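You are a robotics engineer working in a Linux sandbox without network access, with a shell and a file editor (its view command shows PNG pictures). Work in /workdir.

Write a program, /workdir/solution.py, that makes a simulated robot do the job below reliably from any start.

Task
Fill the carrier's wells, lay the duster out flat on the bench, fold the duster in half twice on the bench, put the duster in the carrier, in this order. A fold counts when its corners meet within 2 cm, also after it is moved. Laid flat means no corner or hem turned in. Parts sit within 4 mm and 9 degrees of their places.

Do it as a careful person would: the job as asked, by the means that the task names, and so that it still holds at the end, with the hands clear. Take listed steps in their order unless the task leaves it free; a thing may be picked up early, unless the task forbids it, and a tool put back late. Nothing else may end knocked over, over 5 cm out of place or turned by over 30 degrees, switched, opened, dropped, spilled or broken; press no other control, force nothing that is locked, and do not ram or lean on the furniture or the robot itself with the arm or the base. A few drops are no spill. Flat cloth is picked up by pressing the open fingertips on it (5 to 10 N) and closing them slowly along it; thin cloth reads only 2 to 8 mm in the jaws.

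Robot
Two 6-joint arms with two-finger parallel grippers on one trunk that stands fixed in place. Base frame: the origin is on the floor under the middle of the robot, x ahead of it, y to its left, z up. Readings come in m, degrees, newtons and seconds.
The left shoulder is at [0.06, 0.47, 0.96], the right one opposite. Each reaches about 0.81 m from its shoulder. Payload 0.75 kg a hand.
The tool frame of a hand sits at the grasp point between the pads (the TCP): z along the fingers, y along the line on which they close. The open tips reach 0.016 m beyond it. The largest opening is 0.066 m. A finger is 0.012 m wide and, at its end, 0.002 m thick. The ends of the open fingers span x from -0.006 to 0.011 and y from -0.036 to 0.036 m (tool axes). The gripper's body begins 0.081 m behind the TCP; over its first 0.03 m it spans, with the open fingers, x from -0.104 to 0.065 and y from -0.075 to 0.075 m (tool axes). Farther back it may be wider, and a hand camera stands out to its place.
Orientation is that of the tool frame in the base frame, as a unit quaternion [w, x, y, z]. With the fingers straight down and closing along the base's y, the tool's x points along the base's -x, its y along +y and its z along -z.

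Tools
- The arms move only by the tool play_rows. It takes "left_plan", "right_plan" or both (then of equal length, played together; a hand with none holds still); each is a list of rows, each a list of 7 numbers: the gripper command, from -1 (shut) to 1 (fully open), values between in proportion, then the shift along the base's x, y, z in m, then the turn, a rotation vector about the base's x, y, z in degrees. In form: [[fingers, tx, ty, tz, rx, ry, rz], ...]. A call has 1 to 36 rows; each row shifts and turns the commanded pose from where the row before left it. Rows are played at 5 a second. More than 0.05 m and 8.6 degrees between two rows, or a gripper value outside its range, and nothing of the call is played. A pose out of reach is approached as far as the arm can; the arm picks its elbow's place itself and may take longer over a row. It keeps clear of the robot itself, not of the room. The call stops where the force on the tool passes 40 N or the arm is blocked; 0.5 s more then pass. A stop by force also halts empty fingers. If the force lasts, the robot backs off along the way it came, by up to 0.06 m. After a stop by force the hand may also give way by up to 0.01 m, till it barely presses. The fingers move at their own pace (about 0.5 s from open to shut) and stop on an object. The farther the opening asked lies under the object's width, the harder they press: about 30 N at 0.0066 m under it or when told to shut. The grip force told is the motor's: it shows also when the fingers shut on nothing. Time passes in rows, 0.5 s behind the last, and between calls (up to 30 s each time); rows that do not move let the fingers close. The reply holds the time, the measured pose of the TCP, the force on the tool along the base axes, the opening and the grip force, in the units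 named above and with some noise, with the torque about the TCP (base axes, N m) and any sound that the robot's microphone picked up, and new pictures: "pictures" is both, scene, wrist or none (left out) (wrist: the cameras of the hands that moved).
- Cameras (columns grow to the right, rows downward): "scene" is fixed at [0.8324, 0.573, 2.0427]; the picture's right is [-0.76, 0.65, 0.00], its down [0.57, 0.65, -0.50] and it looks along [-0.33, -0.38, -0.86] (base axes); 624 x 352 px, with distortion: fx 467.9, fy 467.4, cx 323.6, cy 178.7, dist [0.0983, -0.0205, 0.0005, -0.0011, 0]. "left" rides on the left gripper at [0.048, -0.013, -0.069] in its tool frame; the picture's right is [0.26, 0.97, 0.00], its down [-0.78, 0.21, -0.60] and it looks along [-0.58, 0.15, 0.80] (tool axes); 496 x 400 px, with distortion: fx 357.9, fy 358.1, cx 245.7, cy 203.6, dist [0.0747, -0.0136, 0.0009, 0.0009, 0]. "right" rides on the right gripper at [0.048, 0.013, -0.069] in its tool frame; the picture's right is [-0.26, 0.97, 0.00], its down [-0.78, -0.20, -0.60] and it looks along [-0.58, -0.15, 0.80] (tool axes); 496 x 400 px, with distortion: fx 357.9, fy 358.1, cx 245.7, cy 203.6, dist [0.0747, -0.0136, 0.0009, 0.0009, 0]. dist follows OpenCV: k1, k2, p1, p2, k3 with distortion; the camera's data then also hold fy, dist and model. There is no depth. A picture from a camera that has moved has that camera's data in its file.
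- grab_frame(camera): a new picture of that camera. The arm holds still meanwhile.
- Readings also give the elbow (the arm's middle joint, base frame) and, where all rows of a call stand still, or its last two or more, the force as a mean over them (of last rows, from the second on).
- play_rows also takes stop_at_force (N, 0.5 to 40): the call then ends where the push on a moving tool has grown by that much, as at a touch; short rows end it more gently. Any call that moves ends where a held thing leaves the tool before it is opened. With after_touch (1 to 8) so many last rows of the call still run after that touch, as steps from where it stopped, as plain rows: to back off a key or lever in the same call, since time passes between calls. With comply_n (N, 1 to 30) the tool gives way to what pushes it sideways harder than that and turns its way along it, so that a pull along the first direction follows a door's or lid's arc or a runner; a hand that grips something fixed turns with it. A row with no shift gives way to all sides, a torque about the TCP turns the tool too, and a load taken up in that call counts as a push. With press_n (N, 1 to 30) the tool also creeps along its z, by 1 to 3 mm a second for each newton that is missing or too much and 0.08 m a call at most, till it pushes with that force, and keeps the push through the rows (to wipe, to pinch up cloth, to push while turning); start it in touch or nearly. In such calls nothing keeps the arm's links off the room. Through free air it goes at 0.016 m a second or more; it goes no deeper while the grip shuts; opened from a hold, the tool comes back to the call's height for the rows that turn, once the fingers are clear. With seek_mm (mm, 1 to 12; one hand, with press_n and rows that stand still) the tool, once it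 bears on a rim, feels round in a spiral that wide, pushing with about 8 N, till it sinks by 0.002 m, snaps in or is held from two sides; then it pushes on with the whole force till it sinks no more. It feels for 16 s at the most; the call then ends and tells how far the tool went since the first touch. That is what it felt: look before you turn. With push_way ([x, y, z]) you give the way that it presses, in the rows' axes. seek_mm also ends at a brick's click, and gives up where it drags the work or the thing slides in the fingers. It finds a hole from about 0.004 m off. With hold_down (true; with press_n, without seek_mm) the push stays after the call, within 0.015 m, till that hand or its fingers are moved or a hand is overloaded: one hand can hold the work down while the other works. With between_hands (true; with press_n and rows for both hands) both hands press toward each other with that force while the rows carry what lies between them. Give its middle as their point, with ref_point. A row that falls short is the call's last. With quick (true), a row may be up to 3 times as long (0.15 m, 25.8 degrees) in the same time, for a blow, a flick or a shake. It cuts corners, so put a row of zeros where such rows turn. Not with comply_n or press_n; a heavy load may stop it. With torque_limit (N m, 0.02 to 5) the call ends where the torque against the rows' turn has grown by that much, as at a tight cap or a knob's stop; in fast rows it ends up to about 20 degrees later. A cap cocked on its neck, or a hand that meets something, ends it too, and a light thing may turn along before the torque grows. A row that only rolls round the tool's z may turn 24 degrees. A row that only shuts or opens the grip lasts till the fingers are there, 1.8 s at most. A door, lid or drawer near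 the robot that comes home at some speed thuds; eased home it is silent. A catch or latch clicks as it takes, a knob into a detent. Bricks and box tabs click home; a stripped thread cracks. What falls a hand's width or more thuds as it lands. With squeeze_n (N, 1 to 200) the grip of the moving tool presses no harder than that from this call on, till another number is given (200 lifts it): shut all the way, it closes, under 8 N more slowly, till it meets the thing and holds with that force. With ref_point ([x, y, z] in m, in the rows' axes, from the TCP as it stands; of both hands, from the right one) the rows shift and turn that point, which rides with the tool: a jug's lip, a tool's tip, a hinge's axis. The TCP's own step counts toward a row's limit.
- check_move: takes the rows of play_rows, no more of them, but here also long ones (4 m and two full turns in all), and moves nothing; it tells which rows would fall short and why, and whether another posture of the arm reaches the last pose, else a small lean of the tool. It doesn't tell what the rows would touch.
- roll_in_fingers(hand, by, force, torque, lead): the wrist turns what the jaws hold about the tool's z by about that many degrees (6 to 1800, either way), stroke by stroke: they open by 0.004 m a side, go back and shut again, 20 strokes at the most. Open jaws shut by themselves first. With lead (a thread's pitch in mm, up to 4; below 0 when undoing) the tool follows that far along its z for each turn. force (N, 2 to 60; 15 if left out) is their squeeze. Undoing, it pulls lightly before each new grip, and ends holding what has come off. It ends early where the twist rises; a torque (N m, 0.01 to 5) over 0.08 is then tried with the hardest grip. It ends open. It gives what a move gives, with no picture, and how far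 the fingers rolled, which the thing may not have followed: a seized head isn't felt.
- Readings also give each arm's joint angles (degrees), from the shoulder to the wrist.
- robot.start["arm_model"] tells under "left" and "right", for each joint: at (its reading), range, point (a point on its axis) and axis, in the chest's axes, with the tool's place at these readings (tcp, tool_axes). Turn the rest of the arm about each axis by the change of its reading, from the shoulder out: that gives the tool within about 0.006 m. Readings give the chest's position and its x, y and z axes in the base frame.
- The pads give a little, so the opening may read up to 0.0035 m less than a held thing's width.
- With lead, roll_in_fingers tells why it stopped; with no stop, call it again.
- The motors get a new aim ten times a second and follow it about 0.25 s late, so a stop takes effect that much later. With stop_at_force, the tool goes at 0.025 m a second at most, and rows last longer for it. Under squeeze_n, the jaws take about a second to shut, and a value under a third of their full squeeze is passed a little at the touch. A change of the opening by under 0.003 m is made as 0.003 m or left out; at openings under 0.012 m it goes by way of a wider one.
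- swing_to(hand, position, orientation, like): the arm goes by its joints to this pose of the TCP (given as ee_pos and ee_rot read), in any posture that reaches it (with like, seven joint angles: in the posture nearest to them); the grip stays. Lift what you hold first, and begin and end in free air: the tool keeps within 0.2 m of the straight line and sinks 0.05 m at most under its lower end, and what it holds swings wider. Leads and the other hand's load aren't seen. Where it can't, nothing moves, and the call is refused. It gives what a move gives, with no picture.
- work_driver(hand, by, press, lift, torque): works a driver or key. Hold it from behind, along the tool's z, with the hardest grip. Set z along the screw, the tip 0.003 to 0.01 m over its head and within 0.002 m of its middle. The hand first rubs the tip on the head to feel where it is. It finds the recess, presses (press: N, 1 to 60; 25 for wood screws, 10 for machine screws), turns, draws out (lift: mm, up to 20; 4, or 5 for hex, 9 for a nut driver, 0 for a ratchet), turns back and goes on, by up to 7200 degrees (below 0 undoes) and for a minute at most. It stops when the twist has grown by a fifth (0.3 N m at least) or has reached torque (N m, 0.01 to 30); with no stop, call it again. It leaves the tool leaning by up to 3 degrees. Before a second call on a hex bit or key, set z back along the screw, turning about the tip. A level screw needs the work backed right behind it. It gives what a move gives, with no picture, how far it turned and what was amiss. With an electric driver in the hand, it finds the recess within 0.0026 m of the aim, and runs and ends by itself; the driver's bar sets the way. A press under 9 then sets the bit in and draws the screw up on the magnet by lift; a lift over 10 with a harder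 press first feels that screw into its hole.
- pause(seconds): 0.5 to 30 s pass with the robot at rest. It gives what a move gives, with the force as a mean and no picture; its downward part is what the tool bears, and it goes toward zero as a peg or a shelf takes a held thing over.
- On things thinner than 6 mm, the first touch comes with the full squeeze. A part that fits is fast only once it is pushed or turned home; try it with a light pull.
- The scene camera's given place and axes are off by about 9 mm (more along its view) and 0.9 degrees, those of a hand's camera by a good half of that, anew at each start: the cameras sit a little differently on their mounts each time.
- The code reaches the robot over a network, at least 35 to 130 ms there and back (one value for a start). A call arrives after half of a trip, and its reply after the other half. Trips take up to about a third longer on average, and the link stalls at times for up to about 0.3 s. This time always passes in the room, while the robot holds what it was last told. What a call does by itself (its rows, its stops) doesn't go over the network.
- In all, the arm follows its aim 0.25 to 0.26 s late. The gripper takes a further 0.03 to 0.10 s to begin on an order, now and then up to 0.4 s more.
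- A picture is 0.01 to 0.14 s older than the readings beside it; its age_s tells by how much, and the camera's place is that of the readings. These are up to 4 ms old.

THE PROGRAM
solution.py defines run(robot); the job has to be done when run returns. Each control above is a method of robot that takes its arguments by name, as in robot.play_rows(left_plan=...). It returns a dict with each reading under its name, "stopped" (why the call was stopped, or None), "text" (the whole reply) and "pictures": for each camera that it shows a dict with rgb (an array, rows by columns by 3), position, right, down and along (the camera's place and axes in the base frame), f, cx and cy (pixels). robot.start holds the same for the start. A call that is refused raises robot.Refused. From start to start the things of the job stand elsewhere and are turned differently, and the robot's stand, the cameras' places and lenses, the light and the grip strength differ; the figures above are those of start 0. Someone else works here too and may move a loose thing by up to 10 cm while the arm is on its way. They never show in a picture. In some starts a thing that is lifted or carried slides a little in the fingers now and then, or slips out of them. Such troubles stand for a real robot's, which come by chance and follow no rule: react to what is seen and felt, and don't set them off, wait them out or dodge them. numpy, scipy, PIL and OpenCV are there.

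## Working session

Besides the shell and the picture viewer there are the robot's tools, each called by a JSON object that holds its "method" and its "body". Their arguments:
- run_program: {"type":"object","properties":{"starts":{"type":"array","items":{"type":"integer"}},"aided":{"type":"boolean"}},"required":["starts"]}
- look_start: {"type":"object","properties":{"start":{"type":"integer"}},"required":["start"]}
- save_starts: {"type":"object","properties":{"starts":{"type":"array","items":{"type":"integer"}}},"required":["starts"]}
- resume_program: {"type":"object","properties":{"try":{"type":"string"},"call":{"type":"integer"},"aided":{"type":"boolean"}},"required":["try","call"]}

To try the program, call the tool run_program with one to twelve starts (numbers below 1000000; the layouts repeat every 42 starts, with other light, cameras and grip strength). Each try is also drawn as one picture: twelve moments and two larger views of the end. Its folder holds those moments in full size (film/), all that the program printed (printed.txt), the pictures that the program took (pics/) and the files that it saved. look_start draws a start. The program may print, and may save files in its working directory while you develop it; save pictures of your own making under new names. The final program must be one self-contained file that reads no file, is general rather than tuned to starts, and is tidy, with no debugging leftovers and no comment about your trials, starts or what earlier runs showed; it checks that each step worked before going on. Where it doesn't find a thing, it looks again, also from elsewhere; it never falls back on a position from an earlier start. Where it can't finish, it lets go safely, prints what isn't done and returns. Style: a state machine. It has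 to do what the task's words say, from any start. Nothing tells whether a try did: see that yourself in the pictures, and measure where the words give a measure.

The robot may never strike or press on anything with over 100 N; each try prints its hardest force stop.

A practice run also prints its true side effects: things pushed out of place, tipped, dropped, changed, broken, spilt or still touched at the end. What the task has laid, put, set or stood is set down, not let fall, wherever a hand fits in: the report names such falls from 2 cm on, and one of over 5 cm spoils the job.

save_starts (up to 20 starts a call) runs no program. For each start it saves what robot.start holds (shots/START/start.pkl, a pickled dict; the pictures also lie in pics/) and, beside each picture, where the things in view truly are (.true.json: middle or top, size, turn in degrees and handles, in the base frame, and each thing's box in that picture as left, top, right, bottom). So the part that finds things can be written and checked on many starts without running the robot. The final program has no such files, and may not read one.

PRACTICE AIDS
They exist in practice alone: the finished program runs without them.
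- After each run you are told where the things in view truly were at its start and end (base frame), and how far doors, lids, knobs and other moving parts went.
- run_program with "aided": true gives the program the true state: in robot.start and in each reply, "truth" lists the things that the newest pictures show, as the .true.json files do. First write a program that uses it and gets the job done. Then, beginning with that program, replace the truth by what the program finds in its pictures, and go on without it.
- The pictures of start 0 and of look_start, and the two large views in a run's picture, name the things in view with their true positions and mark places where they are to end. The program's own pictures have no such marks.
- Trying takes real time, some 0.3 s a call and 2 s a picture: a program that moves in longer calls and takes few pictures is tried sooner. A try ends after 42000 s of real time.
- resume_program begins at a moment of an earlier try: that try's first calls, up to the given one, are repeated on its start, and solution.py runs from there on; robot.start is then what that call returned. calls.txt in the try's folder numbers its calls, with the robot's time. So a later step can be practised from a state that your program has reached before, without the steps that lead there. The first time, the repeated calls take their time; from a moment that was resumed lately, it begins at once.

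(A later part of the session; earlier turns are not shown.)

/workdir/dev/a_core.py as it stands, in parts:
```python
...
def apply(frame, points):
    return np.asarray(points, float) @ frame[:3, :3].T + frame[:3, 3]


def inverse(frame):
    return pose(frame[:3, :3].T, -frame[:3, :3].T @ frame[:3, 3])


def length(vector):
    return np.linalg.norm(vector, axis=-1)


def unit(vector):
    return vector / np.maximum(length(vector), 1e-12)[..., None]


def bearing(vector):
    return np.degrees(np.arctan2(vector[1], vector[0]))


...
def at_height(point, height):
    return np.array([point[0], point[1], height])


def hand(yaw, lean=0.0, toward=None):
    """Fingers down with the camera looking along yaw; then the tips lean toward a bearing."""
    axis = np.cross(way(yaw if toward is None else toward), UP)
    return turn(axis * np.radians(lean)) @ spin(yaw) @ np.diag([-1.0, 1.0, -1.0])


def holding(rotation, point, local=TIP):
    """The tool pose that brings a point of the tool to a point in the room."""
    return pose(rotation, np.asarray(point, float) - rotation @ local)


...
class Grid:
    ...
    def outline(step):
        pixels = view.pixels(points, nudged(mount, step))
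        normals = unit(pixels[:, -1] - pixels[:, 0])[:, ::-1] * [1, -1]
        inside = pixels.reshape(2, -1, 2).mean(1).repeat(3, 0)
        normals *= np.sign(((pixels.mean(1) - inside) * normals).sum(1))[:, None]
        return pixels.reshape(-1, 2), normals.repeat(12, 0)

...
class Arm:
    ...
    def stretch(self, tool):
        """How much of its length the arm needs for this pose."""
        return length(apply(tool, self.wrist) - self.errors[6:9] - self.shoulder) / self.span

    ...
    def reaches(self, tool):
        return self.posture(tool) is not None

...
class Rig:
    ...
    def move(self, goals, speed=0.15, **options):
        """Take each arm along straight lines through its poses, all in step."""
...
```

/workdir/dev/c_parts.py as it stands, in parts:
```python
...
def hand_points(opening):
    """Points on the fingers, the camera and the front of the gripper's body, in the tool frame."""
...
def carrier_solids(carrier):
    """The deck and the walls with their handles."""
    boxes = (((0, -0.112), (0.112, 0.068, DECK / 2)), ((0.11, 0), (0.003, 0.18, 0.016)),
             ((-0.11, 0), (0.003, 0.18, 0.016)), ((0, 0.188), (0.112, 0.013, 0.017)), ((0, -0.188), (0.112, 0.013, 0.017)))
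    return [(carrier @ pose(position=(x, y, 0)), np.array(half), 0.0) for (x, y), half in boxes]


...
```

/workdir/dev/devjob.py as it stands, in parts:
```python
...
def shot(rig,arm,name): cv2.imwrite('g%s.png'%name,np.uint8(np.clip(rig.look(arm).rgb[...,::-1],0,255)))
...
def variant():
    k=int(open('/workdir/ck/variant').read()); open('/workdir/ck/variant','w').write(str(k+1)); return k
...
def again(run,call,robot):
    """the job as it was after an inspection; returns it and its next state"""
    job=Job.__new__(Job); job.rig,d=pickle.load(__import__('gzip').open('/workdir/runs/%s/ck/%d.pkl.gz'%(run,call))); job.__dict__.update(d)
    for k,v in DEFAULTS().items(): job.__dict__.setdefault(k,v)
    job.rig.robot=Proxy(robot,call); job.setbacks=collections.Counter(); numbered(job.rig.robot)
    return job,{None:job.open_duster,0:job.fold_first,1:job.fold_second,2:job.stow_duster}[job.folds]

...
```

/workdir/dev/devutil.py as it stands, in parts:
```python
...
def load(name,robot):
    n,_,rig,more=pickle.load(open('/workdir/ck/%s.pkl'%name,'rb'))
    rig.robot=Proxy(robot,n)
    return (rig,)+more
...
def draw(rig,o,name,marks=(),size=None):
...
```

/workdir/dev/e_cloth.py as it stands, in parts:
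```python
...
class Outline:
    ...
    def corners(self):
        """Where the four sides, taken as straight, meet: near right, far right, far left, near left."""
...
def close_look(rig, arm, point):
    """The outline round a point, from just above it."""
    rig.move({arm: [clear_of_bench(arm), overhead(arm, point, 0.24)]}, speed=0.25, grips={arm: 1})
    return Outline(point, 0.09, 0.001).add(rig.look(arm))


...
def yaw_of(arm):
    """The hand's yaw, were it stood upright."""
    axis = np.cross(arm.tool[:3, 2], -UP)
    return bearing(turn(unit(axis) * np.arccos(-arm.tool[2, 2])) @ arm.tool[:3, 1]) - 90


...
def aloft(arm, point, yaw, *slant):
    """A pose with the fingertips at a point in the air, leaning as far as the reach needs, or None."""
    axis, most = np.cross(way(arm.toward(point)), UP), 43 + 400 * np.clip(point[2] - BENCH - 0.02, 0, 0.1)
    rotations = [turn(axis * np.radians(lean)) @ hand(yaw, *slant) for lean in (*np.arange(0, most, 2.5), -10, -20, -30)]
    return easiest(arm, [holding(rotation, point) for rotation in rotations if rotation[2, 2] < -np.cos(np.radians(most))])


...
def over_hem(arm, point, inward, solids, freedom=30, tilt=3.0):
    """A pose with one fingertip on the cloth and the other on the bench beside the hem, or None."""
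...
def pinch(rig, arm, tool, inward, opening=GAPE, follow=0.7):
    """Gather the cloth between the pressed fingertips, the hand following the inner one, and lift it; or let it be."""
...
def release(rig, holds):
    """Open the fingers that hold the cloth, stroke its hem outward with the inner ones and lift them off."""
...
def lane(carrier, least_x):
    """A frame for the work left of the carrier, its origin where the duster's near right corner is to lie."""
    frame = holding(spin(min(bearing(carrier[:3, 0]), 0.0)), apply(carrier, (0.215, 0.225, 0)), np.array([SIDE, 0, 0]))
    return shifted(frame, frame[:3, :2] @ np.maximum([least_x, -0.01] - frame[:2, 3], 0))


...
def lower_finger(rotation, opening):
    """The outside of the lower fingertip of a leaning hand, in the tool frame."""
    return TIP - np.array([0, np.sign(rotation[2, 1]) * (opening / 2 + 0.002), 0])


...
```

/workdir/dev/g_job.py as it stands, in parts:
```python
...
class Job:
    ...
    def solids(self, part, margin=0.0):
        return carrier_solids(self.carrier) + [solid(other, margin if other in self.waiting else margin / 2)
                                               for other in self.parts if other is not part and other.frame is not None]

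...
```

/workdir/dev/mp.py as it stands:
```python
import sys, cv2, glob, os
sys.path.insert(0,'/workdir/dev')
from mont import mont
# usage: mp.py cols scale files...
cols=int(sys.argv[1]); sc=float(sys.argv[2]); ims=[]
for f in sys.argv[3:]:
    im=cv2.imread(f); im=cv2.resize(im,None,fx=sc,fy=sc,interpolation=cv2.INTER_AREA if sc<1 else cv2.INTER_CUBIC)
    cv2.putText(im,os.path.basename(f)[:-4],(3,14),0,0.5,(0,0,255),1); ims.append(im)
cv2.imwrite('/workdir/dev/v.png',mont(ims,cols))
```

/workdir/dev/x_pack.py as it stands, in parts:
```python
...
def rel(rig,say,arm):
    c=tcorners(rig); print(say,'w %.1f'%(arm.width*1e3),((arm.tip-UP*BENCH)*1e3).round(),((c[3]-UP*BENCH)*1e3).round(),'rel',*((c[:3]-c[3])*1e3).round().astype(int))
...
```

```bash
cd /workdir/dev && sed -n 282,314p e_cloth.py; cat devutil.py; cat x_fold.py | head -40; cat shown.sh; cat ed.py; cat sol_cloth.py
```

```text
def press_on(rig, arm, tool, opening, force):
    """Bring the open fingertips down to a pose and press them on what lies there."""
    if tool is None:
        raise Setback("a place on the duster is out of reach")
    rig.move({arm: [shifted(tool, UP * 0.08), shifted(tool, UP * 0.045)]}, grips={arm: order(opening)}, squeeze_n=200)
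    rig.move({arm: shifted(tool, UP * 0.025)}, speed=0.08)
    rig.move({arm: shifted(tool, UP * 0.009)}, speed=0.06)
    if length(gap(arm.tool, shifted(tool, UP * 0.009))[3:]) > 0.012:
        raise Setback("the hand did not get to the duster")
    rig.play({arm: [None] * 6}, press_n=force, push_way=DOWN)


def pinch(rig, arm, tool, inward, opening=GAPE, follow=0.7):
    """Gather the cloth between the pressed fingertips, the hand following the inner one, and lift it; or let it be."""
    press_on(rig, arm, tool, opening, 7)
    closing = unit(at_height(tool[:3, 1], 0)) * np.sign(tool[:3, 1] @ inward)
    widths = np.r_[np.arange(opening - 0.005, 0.006, -0.005), 0, 0]
    steps = -follow * np.diff(np.r_[opening, np.maximum(widths, 0.004)]) / 2
    rows = [[float(order(width)), *map(float, step * closing), 0, 0, 0] for width, step in zip(widths, steps)]
    rig.take(rig.robot.play_rows(**{arm.side + "_plan": rows}, press_n=7, push_way=DOWN))
    arm.grip = -1.0
    if rig.reply["stopped"]:
        rig.set_grip(arm, 0)
    rig.move({arm: shifted(arm.tool, UP * 0.025)}, speed=0.08)
    note(rig, 'PINCH', arm)  # DEV
    if arm.width >= HELD + 0.0003:
        return True
    rig.move({arm: shifted(tool, UP * 0.012 + 0.012 * closing)}, speed=0.08)
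    release(rig, {arm: Hold(tool, outward=bearing(-closing) - yaw_of(arm))})
    return False


def take_corner(rig, holds, arm, tip, other, solids):
import sys, pickle, time, os, copy
from a_core import *
np.set_printoptions(precision=4,suppress=True,linewidth=200)
def quiet():
    sys.stdout=open('log.txt','w',buffering=1)
def truth_of(reply):
    return {t['name']:t for t in reply.get('truth',[])}
def pack(view):
    v=copy.copy(view); v.rgb=view.rgb.astype(np.uint8); return v
def unpack(v):
    v.rgb=v.rgb.astype(np.float32); return v
class Proxy:
    """counts calls; logs them"""
    def __init__(self,robot,n=0):
        self._r=robot; self.n=n; self.start=robot.start; self.Refused=robot.Refused; self.last=None; self.verbose=False
    def __getattr__(self,name):
        if name.startswith('_'): raise AttributeError(name)
        f=getattr(self._r,name)
        def g(**k):
            self.n+=1
            r=f(**k); self.last=r
            if self.verbose or r.get('stopped'): print('   STOP',str(r.get('stopped'))[11:90])
            if 'out of reach' in r.get('text',''): print('   #%d'%self.n,[l for l in r['text'].split('\n') if 'out of reach' in l])
            return r
        return g
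def save(name,rig,*more):
    rob=rig.robot; rig.robot=None; rep=rig.reply; rig.reply={k:v for k,v in rep.items() if k!='pictures'}
    os.makedirs('/workdir/ck',exist_ok=True)
    pickle.dump((rob.n,os.path.basename(os.getcwd()),rig,more),open('/workdir/ck/%s.pkl'%name,'wb'))
    rig.robot=rob; rig.reply=rep
    print('CHECKPOINT',name,'try',os.path.basename(os.getcwd()),'call',rob.n,file=sys.__stdout__); print('CHECKPOINT',name,rob.n)
def load(name,robot):
    n,_,rig,more=pickle.load(open('/workdir/ck/%s.pkl'%name,'rb'))
    rig.robot=Proxy(robot,n)
    return (rig,)+more
def duster(rig,say=''):
    r=rig.robot.grab_frame(camera='scene'); d=truth_of(r).get('duster')
    if d: print(say,'#%d'%rig.robot.n,'open',d['lies_open'],'top',d['top_z'],'own',d['own_corners'],{k:v for k,v in d.items() if k not in('name','centre','corners','top_z','own_corners','lies_open','box')})
    return d

_look=Rig.look
def look(self,arm):
    v=_look(self,arm); os.makedirs('views',exist_ok=True); w=copy.copy(v); w.rgb=cv2.imencode('.png',np.uint8(np.clip(v.rgb,0,255)))[1]; w.clear=np.packbits(v.clear)
    w.width=arm.width; w.truth=truth_of(self.reply)
    pickle.dump(w,open('views/%03d_%s.pkl'%(self.robot.n,arm.side[0]),'wb')); return v
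Rig.look=look
def getview(f):
    v=pickle.load(open(f,'rb')); v.rgb=cv2.imdecode(v.rgb,1).astype(np.float32); v.clear=np.unpackbits(v.clear).reshape(v.rgb.shape[:2])>0; return v
import builtins
_print=builtins.print
def numbered(proxy):
    builtins.print=lambda *a,**k:_print('%3d'%proxy.n,*a,**k)

def note(rig,say,arm,goal=None):
    T=arm.tool
    print('  ',say,arm.side[0],'t=%.0f'%rig.reply['time'],'tip',arm.tip.round(3),'lean %.0f'%np.degrees(np.arccos(-T[2,2])),'str %.2f'%arm.stretch(T),'F',arm.force,'w %.1f'%(arm.width*1e3),'' if goal is None else 'miss %s'%(gap(T,goal)[3:]*1e3).round(),(rig.reply['stopped'] or '')[:60])
def true_duster(rig):
    d=truth_of(rig.reply).get('duster')
    return (np.array(d['own_corners']),d) if d else (None,None)
def draw(rig,o,name,marks=(),size=None):
    big=o.grid.shape[0]>300; size=size or (480 if big else 300)
    im=np.ascontiguousarray(o.rgb[...,::-1]); lo=np.zeros(2)
    if big and o.area>0:
        m=o.grid.cells(o.middle).astype(int); h=int(0.24/o.grid.step); lo=np.maximum(m-h,0); im=im[lo[0]:lo[0]+2*h,lo[1]:lo[1]+2*h]
    k=size/im.shape[0]; im=cv2.resize(im,None,fx=k,fy=k,interpolation=cv2.INTER_CUBIC)
    im=np.ascontiguousarray(im[::-1,::-1]); H=np.array(im.shape[:2])
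    P=lambda p:tuple(int(v) for v in (H-(o.grid.cells(p)-lo+0.5)*k)[::-1])
    for t in o.tips(): cv2.line(im,P(t.point),P(t.point+t.inward*0.012),(255,0,0),1); cv2.putText(im,'%d/%.0f'%(t.angle,min(o.roughness(t),99)),P(t.point-t.inward*0.012),0,0.4,(255,0,0),1)
    c,d=true_duster(rig)
    if c is not None:
        for i,q in enumerate(c): cv2.circle(im,P(q),3,(0,0,255),1); cv2.putText(im,str(i),P(q-0.004),0,0.4,(0,0,255),1)
        if big: print('   TRUE open',d['lies_open'],'top',d['top_z'],'pairs(01 12 23 30 02 13)',np.round([length(c[i]-c[j])*1e3 for i,j in ((0,1),(1,2),(2,3),(3,0),(0,2),(1,3))]),'z',((c[:,2]-BENCH)*1e3).round())
    for q in marks: cv2.drawMarker(im,P(q),(0,160,0),0,8)

    cv2.imwrite('%s_%04d_%s.png'%('top' if big else 'near',rig.robot.n,name),im)
    if big:
        os.makedirs('outl',exist_ok=True); pickle.dump((o.grid.low,o.grid.step,np.float16(o.colour),np.float16(o.creases),np.packbits(o.known),c,d),__import__('gzip').open('outl/%04d_%s.pkl.gz'%(rig.robot.n,name),'wb',1))
builtins.note=note; builtins.draw=draw
def hook_outline(Outline):
    _add=Outline.add
    def add(self,view):
        f,seen=self.grid.unwarp(view,view.rgb,self.height)
        if not hasattr(self,'rgb'): self.rgb=np.zeros(self.grid.shape+(3,),np.uint8)
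        m=seen&~self.known; self.rgb[m]=np.clip(f[m],0,255)
        return _add(self,view)
    Outline.add=add
from devjob import *
import e_cloth
def leg(rig,say):
    c=tcorners(rig); print(say,*[((a.tip-UP*BENCH)*1e3).round().astype(int) for a in (rig.right,rig.left)],'w',round(rig.right.width*1e3,1),round(rig.left.width*1e3,1),'|',*((c-UP*BENCH)*1e3).round().astype(int))
def take_p(job,arm,tip,other,lip,gape,side):
    rig=job.rig; o=close_look(rig,arm,tip.point+0.02*tip.inward); tip=min(o.tips(),key=lambda t:length(t.point-tip.point))
    b=unit(other-tip.point); a=np.cross(b,UP); a*=np.sign(a@tip.inward)
    p=tip.point+((o.edge(tip.point+side*b,a)-tip.point)@a+lip+gape/2)*a; p=o.edge(p,b)+side*b
    T=easiest(arm,[holding(hand(bearing(b),lean),p) for lean in range(0,46,5)])
    press_on(rig,arm,T,gape,7); widths=np.r_[np.arange(gape-0.005,0.006,-0.005),0,0]
    rig.play({arm:[None]*len(widths)},{arm:order(widths)},press_n=7,push_way=DOWN)
    rig.move({arm:shifted(arm.tool,UP*0.025+a*gape/2)},speed=0.08); leg(rig,'TAKEN')
    job.holds[arm]=Hold(arm.tool,wrap(bearing(b)-yaw_of(arm)))
def fold_p(job,lip=0.012,gape=0.044,side=0.015,slack=0.02,force=4):
    rig,holds=job.rig,job.holds; o=job.outline; q=o.corners(); L,R=rig.arms
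    a,b=[min(o.tips(),key=lambda t:length(t.point-q[i])) for i in (0,3)]
    park(rig,L); take_p(job,R,a,b.point,lip,gape,side); take_p(job,L,b,a.point,lip,gape,side)
    frame=lane(job.carrier,0.3,0.01); full=SIDE-2*side; span=full-slack; ahead=frame[:3,0]; depth=lip+gape
    carry(rig,{arm:[backed(arm.tool,0.08)] for arm in holds})
    before=apply(inverse(frame)@job.carrier,[(-0.185,0.25,0),(-0.185,0.55,0)])[:,0].min()
    carry_hem(rig,holds,frame,span,[(before,0.34),(before,0.25)]); leg(rig,'hang')
    carry_hem(rig,holds,frame,span,[(-0.02,0.235),(0.08,0.19),(0.165,0.14)],speed=0.15)
    carry_hem(rig,holds,frame,span,[(0.21,0.14)],speed=0.06); leg(rig,'drag')
    carry_hem(rig,holds,frame,span,[(0.175,0.12),(0.125,0.105),(0.085,0.075)],speed=0.1)
    middle=0.016+span/2; hems=[lower_hem(rig,arm,apply(frame,(0,middle-s*0.11,0)),ahead) for arm,s in ((R,1),(L,-1))]
    skew=(hems[0]-hems[1])/0.22; lower=frame@pose(turn(UP*skew),(np.mean(hems),middle-skew*SIDE/2,0)); ahead=lower[:3,0]
    def at(arm,s,x,apart,z): return easiest(arm,[holding(hand(bearing(s*lower[:3,1]),lean),apply(lower,(x,-s*apart/2,z))) for lean in range(0,46,5)])
    carry(rig,{arm:[at(arm,s,*l) for l in ((depth+0.002,span,0.045),(depth-0.004,full,0.025),(depth,full,0.012))] for arm,s in ((R,1),(L,-1))},speed=0.06); leg(rig,'low')
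    rig.play({arm:[None]*6 for arm in holds},press_n=force,push_way=DOWN); leg(rig,'pressed'); shot(rig,L,'0L'); shot(rig,R,'0R')
    widths=np.linspace(0.009,gape,8); steps=np.diff(np.r_[-0.002,widths])/2
    rows=[[float(order(w)),*map(float,-d*ahead),0,0,0] for w,d in zip(widths,steps)]
    rig.take(rig.robot.play_rows(left_plan=rows,right_plan=rows,press_n=force,push_way=DOWN)); L.grip=R.grip=float(order(gape)); leg(rig,'spread'); shot(rig,L,'1L'); shot(rig,R,'1R')
    rig.move({arm:clear_of_bench(arm) for arm in holds}); holds.clear(); leg(rig,'off')
    job.expected=apply(frame,(SIDE/4,SIDE/2,0)); job.folds=0; return job.inspect_duster()
def take_b(job,arm,tip,other,e,tl=3.0,follow=0.7):
    rig=job.rig
    for k in range(3):
        o=close_look(rig,arm,tip.point+0.02*tip.inward); tip=min(o.tips(),key=lambda t:length(t.point-tip.point))
        b=unit(other-tip.point); a=np.cross(b,UP); a*=np.sign(a@tip.inward)
        p=o.edge(tip.point+0.025*b,a)+e*a; p=o.edge(p+0.006*a,b)-0.006*a
#!/bin/bash
# usage: shown.sh n cols scale globs...   (the n newest runs)
cd /workdir; n=$1; c=$2; s=$3; shift 3; f=""
for d in $(ls -dtr runs/*_start* | tail -$n); do echo "== $d"; cut -c1-${W:-200} $d/log.txt | grep -E "${P:-.}" | tail -${N:-40}
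for g in "$@"; do case $g in last:*) IFS=: read _ k p <<<"$g"; f="$f $(ls $d/pics/*$p.png 2>/dev/null | tail -$k)";; first:*) IFS=: read _ j k p <<<"$g"; f="$f $(ls $d/pics/*$p.png 2>/dev/null | tail -n +$j | head -$k)";; *) f="$f $(ls $d/$g 2>/dev/null)";; esac; done; done
if [ -n "${f// /}" ]; then python3 dev/mp.py $c $s $f; else python3 -c "import cv2,numpy as np; cv2.imwrite('/workdir/dev/v.png',np.zeros((8,8,3),np.uint8))"; fi
class F:
    def __init__(s,name): s.p='/workdir/dev/'+name+'.py'; s.s=open(s.p).read()
    def __enter__(s): return s
    def __exit__(s,e,*a):
        if e is None: open(s.p,'w').write(s.s)
    def sub(s,a,b,new):
        i=s.s.index(a); j=len(s.s) if b is None else s.s.index(b,i+1); s.s=s.s[:i]+new+s.s[j:]
    def rep(s,a,b,n=1):
        assert s.s.count(a)==n,(a,s.s.count(a)); s.s=s.s.replace(a,b)
import sys; sys.path.insert(0,'/workdir/dev')
from devjob import *
def run(robot):
    quiet(); job=resumed({'0':'filledb_0'}.get(START,'filled_'+START),robot); job.patience=7; job.run(job.inspect_duster)
```

```bash
cd /workdir && echo 0 > ck/variant && cat > solution.py <<'EOF'
import sys; sys.path.insert(0,'/workdir/dev')
from x_pack import *
@guarded
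def run(robot):
    job,st=again('104_start13',505,robot); rig=job.rig; L,R=rig.arms; k=variant()
    q=job.outline.corners(); X=unit(q[2]-q[3]); Y=unit(q[3]-q[0]); rel(rig,'start',L)
    if k==0: tool=holding(hand(bearing(X)),q[3]+0.06*X-0.045*Y); ok=pinch(rig,L,tool,np.zeros(3),opening=0.06)
    if k==1: tool=over_hem(L,q[3]+0.06*X-0.012*Y,-Y,job.solids(None),0); ok=pinch(rig,L,tool,-Y,opening=0.056)
    if k==2: tool=holding(hand(bearing(-Y)),q[3]+0.075*X-0.025*Y); ok=pinch(rig,L,tool,np.zeros(3),opening=0.06)
    rel(rig,'pinched',L); shot(rig,L,'0'); yaw=yaw_of(L); p=at_height(L.tip,BENCH)
    for i,(y,z,lean) in enumerate(((-0.02,0.08,0),(-0.08,0.2,0),(-0.08,0.14,0),(-0.03,0.07,20),(0.02,0.02,30))):
        rig.move({L:aloft(L,p+y*Y+UP*z,yaw,lean if k<2 else 0,bearing(-Y))},speed=0.08); rel(rig,'leg',L)
    release(rig,{L:Hold(L.tool,outward=bearing(Y)-yaw)}); rel(rig,'off',L)
    draw(rig,close_look(rig,L,q[3]+0.04*X-0.02*Y),'hem')
EOF
```

```text
(no output)
```

{"method": "resume_program", "body": {"try": "104_start13", "call": 505, "aided": true}}

```text
start 13: the program ran to its end; ended at 850 s after 25 calls; force stops 0; side effects: none; picture: runs/112_start13/film.png
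truly, at the start (base frame, m): screen spray middle [0.601, -0.429, 0.796], turned -87.0 degrees; contact cleaner middle [0.593, -0.299, 0.791], turned -87.0 degrees; dusting brush middle [0.585, -0.174, 0.784], turned -87.0 degrees; heat paste middle [0.605, -0.494, 0.767], turned -87.0 degrees; solder dispenser middle [0.597, -0.364, 0.775], turned -87.0 degrees; fuse pack middle [0.589, -0.234, 0.77], turned -87.0 degrees; duster middle [0.482, 0.097, 0.761], its own corners [[0.456, 0.102, 0.741], [0.404, 0.032, 0.761], [0.609, 0.074, 0.741], [0.515, 0.204, 0.742]], 24% lying open; bench top [0.582, -0.272, 0.74], turned -88.0 degrees; carrier top [0.395, -0.292, 0.744], turned -88.0 degrees; house-call carrier middle [0.397, -0.357, 0.757], turned -88.0 degrees; long steel tray middle [0.595, -0.334, 0.746], turned -87.0 degrees
truly, at the end (base frame, m): screen spray middle [0.473, -0.434, 0.796], turned -135.0 degrees; contact cleaner middle [0.475, -0.498, 0.791], turned -103.0 degrees; dusting brush middle [0.404, -0.436, 0.784], turned -144.0 degrees; heat paste middle [0.407, -0.499, 0.767], turned 175.0 degrees; solder dispenser middle [0.335, -0.439, 0.775], turned -95.0 degrees; fuse pack middle [0.336, -0.502, 0.77], turned -88.0 degrees; duster middle [0.361, 0.19, 0.751], its own corners [[0.292, 0.26, 0.742], [0.323, 0.265, 0.741], [0.291, 0.262, 0.741], [0.289, 0.26, 0.741]], 23% lying open; bench top [0.582, -0.272, 0.74], turned -88.0 degrees; carrier top [0.396, -0.292, 0.744], turned -88.0 degrees; house-call carrier middle [0.398, -0.357, 0.757], turned -88.0 degrees; blue lead middle [0.421, 0.507, 0.743]; white plug middle [0.285, 0.56, 0.746], turned -88.0 degrees; white lead middle [0.419, 0.562, 0.743]; folded blue t-shirt middle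 [0.484, -0.759, 0.769], turned -87.0 degrees; folded blue t-shirt middle [0.491, -0.766, 0.749], turned -90.0 degrees; blue plug middle [0.552, 0.513, 0.746], turned -88.0 degrees
```

{"method": "resume_program", "body": {"try": "104_start13", "call": 505, "aided": true}}

```text
start 13: the program ran to its end; ended at 850 s after 25 calls; force stops 0; side effects: none; picture: runs/113_start13/film.png
truly, at the start (base frame, m): screen spray middle [0.601, -0.429, 0.796], turned -87.0 degrees; contact cleaner middle [0.593, -0.299, 0.791], turned -87.0 degrees; dusting brush middle [0.585, -0.174, 0.784], turned -87.0 degrees; heat paste middle [0.605, -0.494, 0.767], turned -87.0 degrees; solder dispenser middle [0.597, -0.364, 0.775], turned -87.0 degrees; fuse pack middle [0.589, -0.234, 0.77], turned -87.0 degrees; duster middle [0.482, 0.097, 0.761], its own corners [[0.456, 0.102, 0.741], [0.404, 0.032, 0.761], [0.609, 0.074, 0.741], [0.515, 0.204, 0.742]], 24% lying open; bench top [0.582, -0.272, 0.74], turned -88.0 degrees; carrier top [0.395, -0.292, 0.744], turned -88.0 degrees; house-call carrier middle [0.397, -0.357, 0.757], turned -88.0 degrees; long steel tray middle [0.595, -0.334, 0.746], turned -87.0 degrees
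truly, at the end (base frame, m): screen spray middle [0.473, -0.434, 0.796], turned -135.0 degrees; contact cleaner middle [0.475, -0.498, 0.791], turned -103.0 degrees; dusting brush middle [0.404, -0.436, 0.784], turned -144.0 degrees; heat paste middle [0.407, -0.499, 0.767], turned 175.0 degrees; solder dispenser middle [0.335, -0.439, 0.775], turned -95.0 degrees; fuse pack middle [0.336, -0.502, 0.77], turned -88.0 degrees; duster middle [0.352, 0.234, 0.747], its own corners [[0.288, 0.317, 0.741], [0.292, 0.322, 0.741], [0.282, 0.316, 0.747], [0.283, 0.308, 0.741]], 26% lying open; bench top [0.582, -0.272, 0.74], turned -88.0 degrees; carrier top [0.396, -0.292, 0.744], turned -88.0 degrees; house-call carrier middle [0.398, -0.357, 0.757], turned -88.0 degrees; blue lead middle [0.421, 0.507, 0.743]; white plug middle [0.285, 0.56, 0.746], turned -88.0 degrees; white lead middle [0.419, 0.562, 0.743]; folded blue t-shirt middle [0.484, -0.759, 0.769], turned -87.0 degrees; folded blue t-shirt middle [0.491, -0.766, 0.749], turned -90.0 degrees; blue plug middle [0.552, 0.513, 0.746], turned -88.0 degrees
```

{"method": "resume_program", "body": {"try": "104_start13", "call": 505, "aided": true}}

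```text
start 13: the program ran to its end; ended at 850 s after 25 calls; force stops 0; side effects: none; picture: runs/114_start13/film.png
truly, at the start (base frame, m): screen spray middle [0.601, -0.429, 0.796], turned -87.0 degrees; contact cleaner middle [0.593, -0.299, 0.791], turned -87.0 degrees; dusting brush middle [0.585, -0.174, 0.784], turned -87.0 degrees; heat paste middle [0.605, -0.494, 0.767], turned -87.0 degrees; solder dispenser middle [0.597, -0.364, 0.775], turned -87.0 degrees; fuse pack middle [0.589, -0.234, 0.77], turned -87.0 degrees; duster middle [0.482, 0.097, 0.761], its own corners [[0.456, 0.102, 0.741], [0.404, 0.032, 0.761], [0.609, 0.074, 0.741], [0.515, 0.204, 0.742]], 24% lying open; bench top [0.582, -0.272, 0.74], turned -88.0 degrees; carrier top [0.395, -0.292, 0.744], turned -88.0 degrees; house-call carrier middle [0.397, -0.357, 0.757], turned -88.0 degrees; long steel tray middle [0.595, -0.334, 0.746], turned -87.0 degrees
truly, at the end (base frame, m): screen spray middle [0.473, -0.434, 0.796], turned -135.0 degrees; contact cleaner middle [0.475, -0.498, 0.791], turned -103.0 degrees; dusting brush middle [0.404, -0.436, 0.784], turned -144.0 degrees; heat paste middle [0.407, -0.499, 0.767], turned 175.0 degrees; solder dispenser middle [0.335, -0.439, 0.775], turned -95.0 degrees; fuse pack middle [0.336, -0.502, 0.77], turned -88.0 degrees; duster middle [0.357, 0.197, 0.755], its own corners [[0.321, 0.245, 0.741], [0.309, 0.259, 0.741], [0.305, 0.289, 0.741], [0.293, 0.233, 0.741]], 23% lying open; bench top [0.582, -0.272, 0.74], turned -88.0 degrees; carrier top [0.396, -0.292, 0.744], turned -88.0 degrees; house-call carrier middle [0.398, -0.357, 0.757], turned -88.0 degrees; blue plug middle [0.29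, 0.505, 0.746], turned -88.0 degrees; blue lead middle [0.421, 0.507, 0.743]; white plug middle [0.285, 0.56, 0.746], turned -88.0 degrees; white lead middle [0.419, 0.562, 0.743]; folded blue t-shirt middle [0.484, -0.759, 0.769], turned -87.0 degrees; folded blue t-shirt middle [0.491, -0.766, 0.749], turned -90.0 degrees
```

```bash
cd /workdir && P='^[0-9]+ +([^c ]|c[^a])' W=150 N=14 dev/shown.sh 3 4 0.7 'g*.png' 'near_*hem.png'
```

```text
== runs/112_start13
506 start w 65.6 [253. 242. 367.] [282. 277.   1.] rel [3 0 1] [2 1 9] [  1 -10  16]
512    PINCH l t=831 tip [0.351 0.231 0.768] lean 1 str 0.62 F [ 1.2 -1.  -2.8] w 9.4  
513 pinched w 9.4 [351. 231.  28.] [283. 270.   1.] rel [2 0 1] [2 5 3] [10 -5 12]
516 leg w 9.4 [348. 213.  77.] [282. 270.   1.] rel [3 0 1] [3 6 2] [ 20 -23  55]
518 leg w 9.4 [348. 149. 198.] [288. 260.   1.] rel [4 0 1] [38 10 12] [ 15 -78 175]
520 leg w 9.4 [346. 154. 135.] [289. 260.   1.] rel [3 0 3] [36  7  0] [ 10 -72 112]
522 leg w 9.4 [349. 202.  73.] [289. 260.   1.] rel [3 0 3] [35  6  0] [ 17 -34  36]
524 leg w 9.4 [351. 248.  20.] [289. 260.   1.] rel [3 0 5] [35  8  0] [ 19 -12   3]
528 off w 65.9 [355. 294. 120.] [289. 260.   1.] rel [3 0 1] [34  5  0] [2 2 0]
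== runs/113_start13
506 start w 65.6 [253. 242. 367.] [282. 277.   1.] rel [3 0 1] [2 1 9] [  1 -10  16]
512    PINCH l t=831 tip [0.352 0.237 0.766] lean 3 str 0.61 F [-0.3  1.3 -3. ] w 3.8  
513 pinched w 3.8 [352. 237.  26.] [289. 255.  39.] rel [9 4 8] [  7 -22  29] [  1 -39  23]
516 leg w 3.8 [348. 216.  78.] [285. 227.  93.] rel [8 5 9] [ 10 -26  25] [  2 -41  16]
518 leg w 3.8 [350. 158. 199.] [288. 176. 210.] rel [10  1 13] [  8 -38  25] [ -3 -49  15]
520 leg w 3.8 [346. 160. 134.] [284. 181. 145.] rel [ 9 -2 13] [  8 -40  25] [ -4 -52  15]
522 leg w 3.7 [348. 207.  73.] [325. 243.  52.] rel [-27  -6  34] [-33 -35  59] [-46 -48  54]
524 leg w 3.7 [352. 254.  21.] [300. 285.   4.] rel [ 6  4 18] [ -5 -12  53] [-14 -28  56]
528 off w 65.8 [358. 300. 121.] [283. 308.   1.] rel [5 9 0] [ 9 14  0] [-1  8  6]
== runs/114_start13
506 start w 65.6 [253. 242. 367.] [282. 277.   1.] rel [3 0 1] [2 1 9] [  1 -10  16]
512    PINCH l t=831 tip [0.366 0.25  0.766] lean 0 str 0.63 F [ 1.3 -0.7 -3.8] w 9.6  
513 pinched w 9.6 [366. 250.  26.] [295. 279.   1.] rel [22  1  0] [19  2 11] [20 -8 22]
516 leg w 9.6 [364. 230.  78.] [291. 279.   1.] rel [ 65 -18  27] [ 56 -21  29] [ 54 -29  33]
518 leg w 9.6 [364. 168. 199.] [300. 221.   1.] rel [ 47 -24 149] [ 44 -27 151] [ 44 -37 154]
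520 leg w 9.6 [360. 171. 134.] [300. 223.   1.] rel [ 48 -23  81] [ 43 -25  84] [ 42 -33  89]
522 leg w 9.6 [363. 220.  73.] [297. 224.   1.] rel [42 12 17] [42 18 21] [40 14 27]
524 leg w 9.6 [365. 268.  20.] [293. 233.   1.] rel [29 14  0] [20 30  0] [19 57  0]
528 off w 65.6 [373. 311. 121.] [293. 233.   1.] rel [28 12  0] [16 26  0] [12 56  0]
```

View /workdir/dev/v.png

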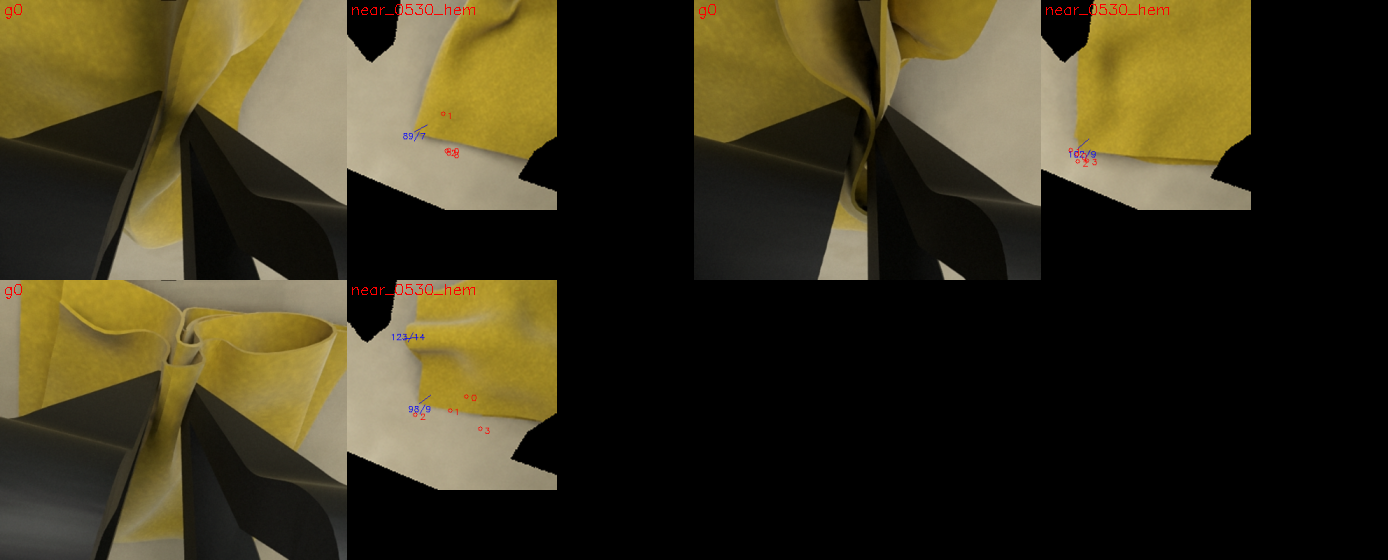

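```bash
cd /workdir/dev && grep -n "def hand_points" -A22 c_parts.py | head -40; grep -n "def carrier_solids" -A14 c_parts.py; grep -n "def clearance" -A10 c_parts.py;  grep -n "def park" -A16 d_setup.py; grep -n "def let_go" -A14 c_parts.py; cat t41.py; ls /workdir/shots | wc -l
```

```text
11:def hand_points(opening):
12-    """Points on the fingers, the camera and the front of the gripper's body, in the tool frame."""
13-    fingers = [(x, side * y, TIP[2] - back) for back in np.arange(0, 0.1, 0.008) for side in (1, -1)
14-               for x in np.linspace(-0.004 - 0.313 * back, 0.01 + 0.222 * back, 4)
15-               for y in np.linspace(opening / 2, opening / 2 + 0.003 + 0.37 * back, 3)]
16-    body = [(x, y, -0.081) for x in np.linspace(-0.104, 0.065, 12) for y in np.linspace(-0.075, 0.075, 11)
17-            if abs(x) < 0.05 or abs(y) < 0.035]
18-    camera = [(x, y, -0.066) for x in (0.035, 0.05, 0.065) for y in (-0.03, -0.015, 0, 0.015, 0.03)]
19-    return np.array(fingers + body + camera)
20-
21-
22-def solid(part, margin=0.0):
23-    """An obstacle: the frame of its foot, its half sizes and the radius by which its plan is rounded."""
24-    half = part.points.max(0) * ([0, 0, 0.5] if part.round else [1, 1, 0.5]) + UP * margin / 4
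25-    return part.frame, half, part.radius * part.round + margin
26-
27-
28-def carrier_solids(carrier):
29-    """The deck and the walls with their handles."""
30-    boxes = (((0, -0.112), (0.112, 0.068, DECK / 2)), ((0.11, 0), (0.003, 0.18, 0.016)),
31-             ((-0.11, 0), (0.003, 0.18, 0.016)), ((0, 0.188), (0.112, 0.013, 0.017)), ((0, -0.188), (0.112, 0.013, 0.017)))
32-    return [(carrier @ pose(position=(x, y, 0)), np.array(half), 0.0) for (x, y), half in boxes]
33-
28:def carrier_solids(carrier):
29-    """The deck and the walls with their handles."""
30-    boxes = (((0, -0.112), (0.112, 0.068, DECK / 2)), ((0.11, 0), (0.003, 0.18, 0.016)),
31-             ((-0.11, 0), (0.003, 0.18, 0.016)), ((0, 0.188), (0.112, 0.013, 0.017)), ((0, -0.188), (0.112, 0.013, 0.017)))
32-    return [(carrier @ pose(position=(x, y, 0)), np.array(half), 0.0) for (x, y), half in boxes]
33-
34-
35-def clearance(points, solids):
36-    least = points[:, 2].min() - BENCH
37-    for frame, half, radius in solids:
38-        beyond = abs(apply(inverse(frame), points) - UP * half[2]) - half
39-        sideways = length(np.maximum(beyond[:, :2], 0)) + np.minimum(beyond[:, :2].max(1), 0) - radius
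40-        least = min(least, np.maximum(sideways, beyond[:, 2]).min())
41-    return least
42-
35:def clearance(points, solids):
36-    least = points[:, 2].min() - BENCH
37-    for frame, half, radius in solids:
38-        beyond = abs(apply(inverse(frame), points) - UP * half[2]) - half
39-        sideways = length(np.maximum(beyond[:, :2], 0)) + np.minimum(beyond[:, :2].max(1), 0) - radius
40-        least = min(least, np.maximum(sideways, beyond[:, 2]).min())
41-    return least
42-
43-
44-def backed(tool, distance):
45-    return shifted(tool, -distance * tool[:3, 2])
6:def park(rig, *arms):
7-    """Take the hands up, then back beside the shoulders."""
8-    goals = {}
9-    for arm in arms:
10-        side = np.sign(arm.shoulder[1])
11-        rest = pose(hand(10 * side), (arm.shoulder[0] + 0.27, arm.shoulder[1] + 0.06 * side, BENCH + 0.27))
12-        lifted = shifted(arm.tool, UP * max(0.0, BENCH + 0.2 - arm.tool[2, 3]))
13-        while arm.stretch(lifted) > 0.97:
14-            lifted = shifted(lifted, -0.01 * way(arm.toward(lifted[:3, 3])))
15-        goals[arm] = [lifted, rest]
16-    rig.move(goals, speed=0.2)
17-
18-
19-def viewpoint(arm, point, distance, yaw=0.0, lean=0.0, sway=0.0, floor=BENCH + 0.15, spot=(0.0, -0.1)):
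20-    """A pose within reach that shows the point, as near as may be to the one asked for."""
21-    toward = arm.toward(point)
22-    for more in range(0, 70, 4):
191:def let_go(rig):
192-    """Lower a part that is still held until it touches down, and open the fingers."""
193-    arm = rig.right
194-    if arm.grip == -1 and arm.width > 0.012:
195-        rig.move({arm: shifted(arm.tool, UP * (BENCH - arm.tip[2]))}, speed=0.025, stop_at_force=8)
196-        rig.set_grip(arm, arm.width + 0.012)
197-
198-
199-def grasp(rig, arm, part, hold):
200-    """Go in, make sure that the part is still there, shut the fingers on it and lift it a little."""
201-    tool, width = part.frame @ hold, width_in(part, hold)
202-    rig.move({arm: [hovering(tool), backed(tool, 0.065)]}, grips={arm: order(width + SPARE)})
203-    rig.move({arm: backed(tool, 0.04)}, speed=0.08)
204-    view = rig.look(arm)
205-    frame, share = part.fit(view, colour_maps(view), part.frame, part.freedom(part.fallen) * [1, 1, 1, 1, 1, 2])
import sys,pickle,glob; sys.path.insert(0,'/workdir/dev')
from devjob import *
lay=pickle.load(open('/workdir/ck/layouts.pkl','rb'))
start=pickle.load(open(glob.glob('/workdir/shots/*/start.pkl')[0],'rb'))
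L,R=Arm('left',start),Arm('right',start)
print(R.shoulder,R.span,R.wrist,np.degrees(R.limits).round().tolist())
for k in (0,8,21,32,20,23,12,31,5,3,10,13,34,17):
    c=lay[k]; f=lane(c,0.25,0.0); S=carrier_solids(c); out=[]
    for arm,y,s in ((R,0,1),(L,SIDE,-1)):
        for dx,dy in ((0,0),(0.02,0.02),(0.04,0.04),(-0.02,0)):
            p=apply(f,(0.008+dx,y+dy,0)); T=over_hem(arm,p,s*f[:3,1],S,tilt=3)
            out.append('--' if T is None else '%d/%d/%.2f'%(wrap(bearing(T[:3,1])-bearing(f[:3,1]),180),np.degrees(np.arccos(-T[2,2])),arm.stretch(T)))
    print(k,f[:2,3],*out)
46
```

```bash
cd /workdir/dev && cat > t42.py <<'EOF'
import sys,pickle,glob; sys.path.insert(0,'/workdir/dev')
from devjob import *
lay=pickle.load(open('/workdir/ck/layouts.pkl','rb'))
start=pickle.load(open(glob.glob('/workdir/shots/*/start.pkl')[0],'rb'))
L,R=Arm('left',start),Arm('right',start)
for k in (0,8,21,32,20,23,12,15,31,5,3,10,13,34,17):
    c=lay[k]; f=lane(c,0.3); S=carrier_solids(c); out=[]; inward=f[:3,1]
    for lean in (50,45):
      rot=hand(bearing(inward)-90,lean,bearing(inward))
      for y in (0.06,0.08,0.105,0.13,0.155,0.18):
        p=apply(f,(SIDE/4,0,0)); p=p+(y-p[1])*inward
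        T=[holding(rot,p+i*inward,lower_finger(rot,0.04)) for i in (-0.015,0.022)]
        pts=apply(T[0],hand_points(0.04)); pts=pts[pts[:,1]<p[1]-0.04]
        d=min(np.maximum(length(np.maximum(b[:,:2],0))+np.minimum(b[:,:2].max(1),0),b[:,2]).min() for b in [abs(apply(inverse(fr),pts)-UP*h[2])-h for fr,h,_ in S])
        out.append('%d/%.2f%s'%(d*1e3,R.stretch(T[1]),'' if R.reaches(T[1]) else '!'))
      out.append('|')
    print(k,apply(c,COMPARTMENT)[:2].round(3),'%.0f'%bearing(c[:3,0]),f[:2,3].round(3),*out)
EOF
python3 t42.py
```

```text
0 [ 0.409 -0.129] 5 [0.3   0.049] -11/0.86 -8/0.88 -6/0.92 -2/0.95! 22/0.99! 47/1.02! | -9/0.88 -5/0.90 -2/0.93 0/0.97! 24/1.00! 49/1.04! |
8 [ 0.387 -0.119] -3 [0.3   0.046] -12/0.85 -9/0.88 -6/0.91 -10/0.95! 14/0.98! 39/1.02! | -11/0.87 -7/0.90 0/0.93 -2/0.97! 16/1.00! 41/1.04! |
21 [ 0.38  -0.115] -3 [0.3   0.049] -11/0.85 -12/0.88 -6/0.91 -11/0.95! 10/0.98! 35/1.02! | -10/0.87 -9/0.90 -1/0.93 -2/0.97! 12/1.00! 37/1.04! |
32 [ 0.399 -0.129] -4 [0.3   0.038] -12/0.85 -8/0.88 -3/0.91 -1/0.95! 23/0.98! 48/1.02! | -10/0.87 -6/0.90 -1/0.93 0/0.97! 25/1.00! 50/1.04! |
20 [ 0.4   -0.148] 6 [0.3   0.034] -9/0.86 -6/0.88 -10/0.92 14/0.95! 39/0.99! 64/1.02! | -6/0.88 -2/0.90 -2/0.93 17/0.97! 41/1.00! 66/1.04! |
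23 [ 0.391 -0.15 ] -3 [0.3   0.015] -8/0.85 -3/0.88 -4/0.92 20/0.95! 45/0.99! 70/1.02! | -4/0.87 0/0.90 -2/0.93 22/0.97! 47/1.00! 72/1.04! |
12 [ 0.354 -0.156] -4 [0.3   0.008] -6/0.85 -4/0.88 3/0.92 28/0.95! 53/0.99! 78/1.02! | -2/0.87 -2/0.90 5/0.93 30/0.97! 55/1.00! 80/1.04! |
15 [ 0.347 -0.189] -5 [ 0.301 -0.015] -7/0.86 12/0.88 37/0.92 62/0.95! 87/0.99! 112/1.02! | -2/0.87 14/0.90 39/0.94 64/0.97! 89/1.01! 114/1.04! |
31 [ 0.371 -0.159] -1 [0.3   0.002] -6/0.86 -5/0.88 4/0.92 29/0.95! 54/0.99! 79/1.02! | -2/0.87 -2/0.90 7/0.93 32/0.97! 57/1.00! 82/1.04! |
5 [ 0.362 -0.169] -7 [ 0.3 -0. ] -3/0.85 -9/0.88 15/0.91 40/0.95! 65/0.99! 90/1.02! | 0/0.87 -2/0.90 18/0.93 43/0.97! 68/1.01! 93/1.04! |
3 [ 0.347 -0.264] -5 [ 0.307 -0.015] 67/0.86 87/0.89 112/0.92 137/0.96! 162/0.99! 187/1.03! | 69/0.88 89/0.91 114/0.94! 139/0.98! 164/1.01! 189/1.05! |
10 [ 0.346 -0.259] -6 [ 0.308 -0.016] 63/0.86 83/0.89 108/0.92 133/0.96! 158/1.00! 183/1.03! | 65/0.88 85/0.91 110/0.94! 135/0.98! 160/1.01! 185/1.05! |
13 [ 0.395 -0.292] 2 [ 0.3  -0.01] 91/0.86 111/0.88 136/0.92 161/0.95! 186/0.99! 211/1.02! | 93/0.88 113/0.90 138/0.93 163/0.97! 188/1.00! 213/1.04! |
34 [ 0.427 -0.288] 2 [ 0.301 -0.01 ] 88/0.86 108/0.89 133/0.92 158/0.95! 183/0.99! 208/1.02! | 90/0.88 110/0.90 135/0.94 160/0.97! 185/1.00! 210/1.04! |
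17 [ 0.425 -0.27 ] 5 [ 0.3  -0.01] 69/0.86 89/0.88 114/0.92 139/0.95! 164/0.99! 189/1.02! | 71/0.88 91/0.90 116/0.93 141/0.97! 166/1.00! 191/1.04! |
```

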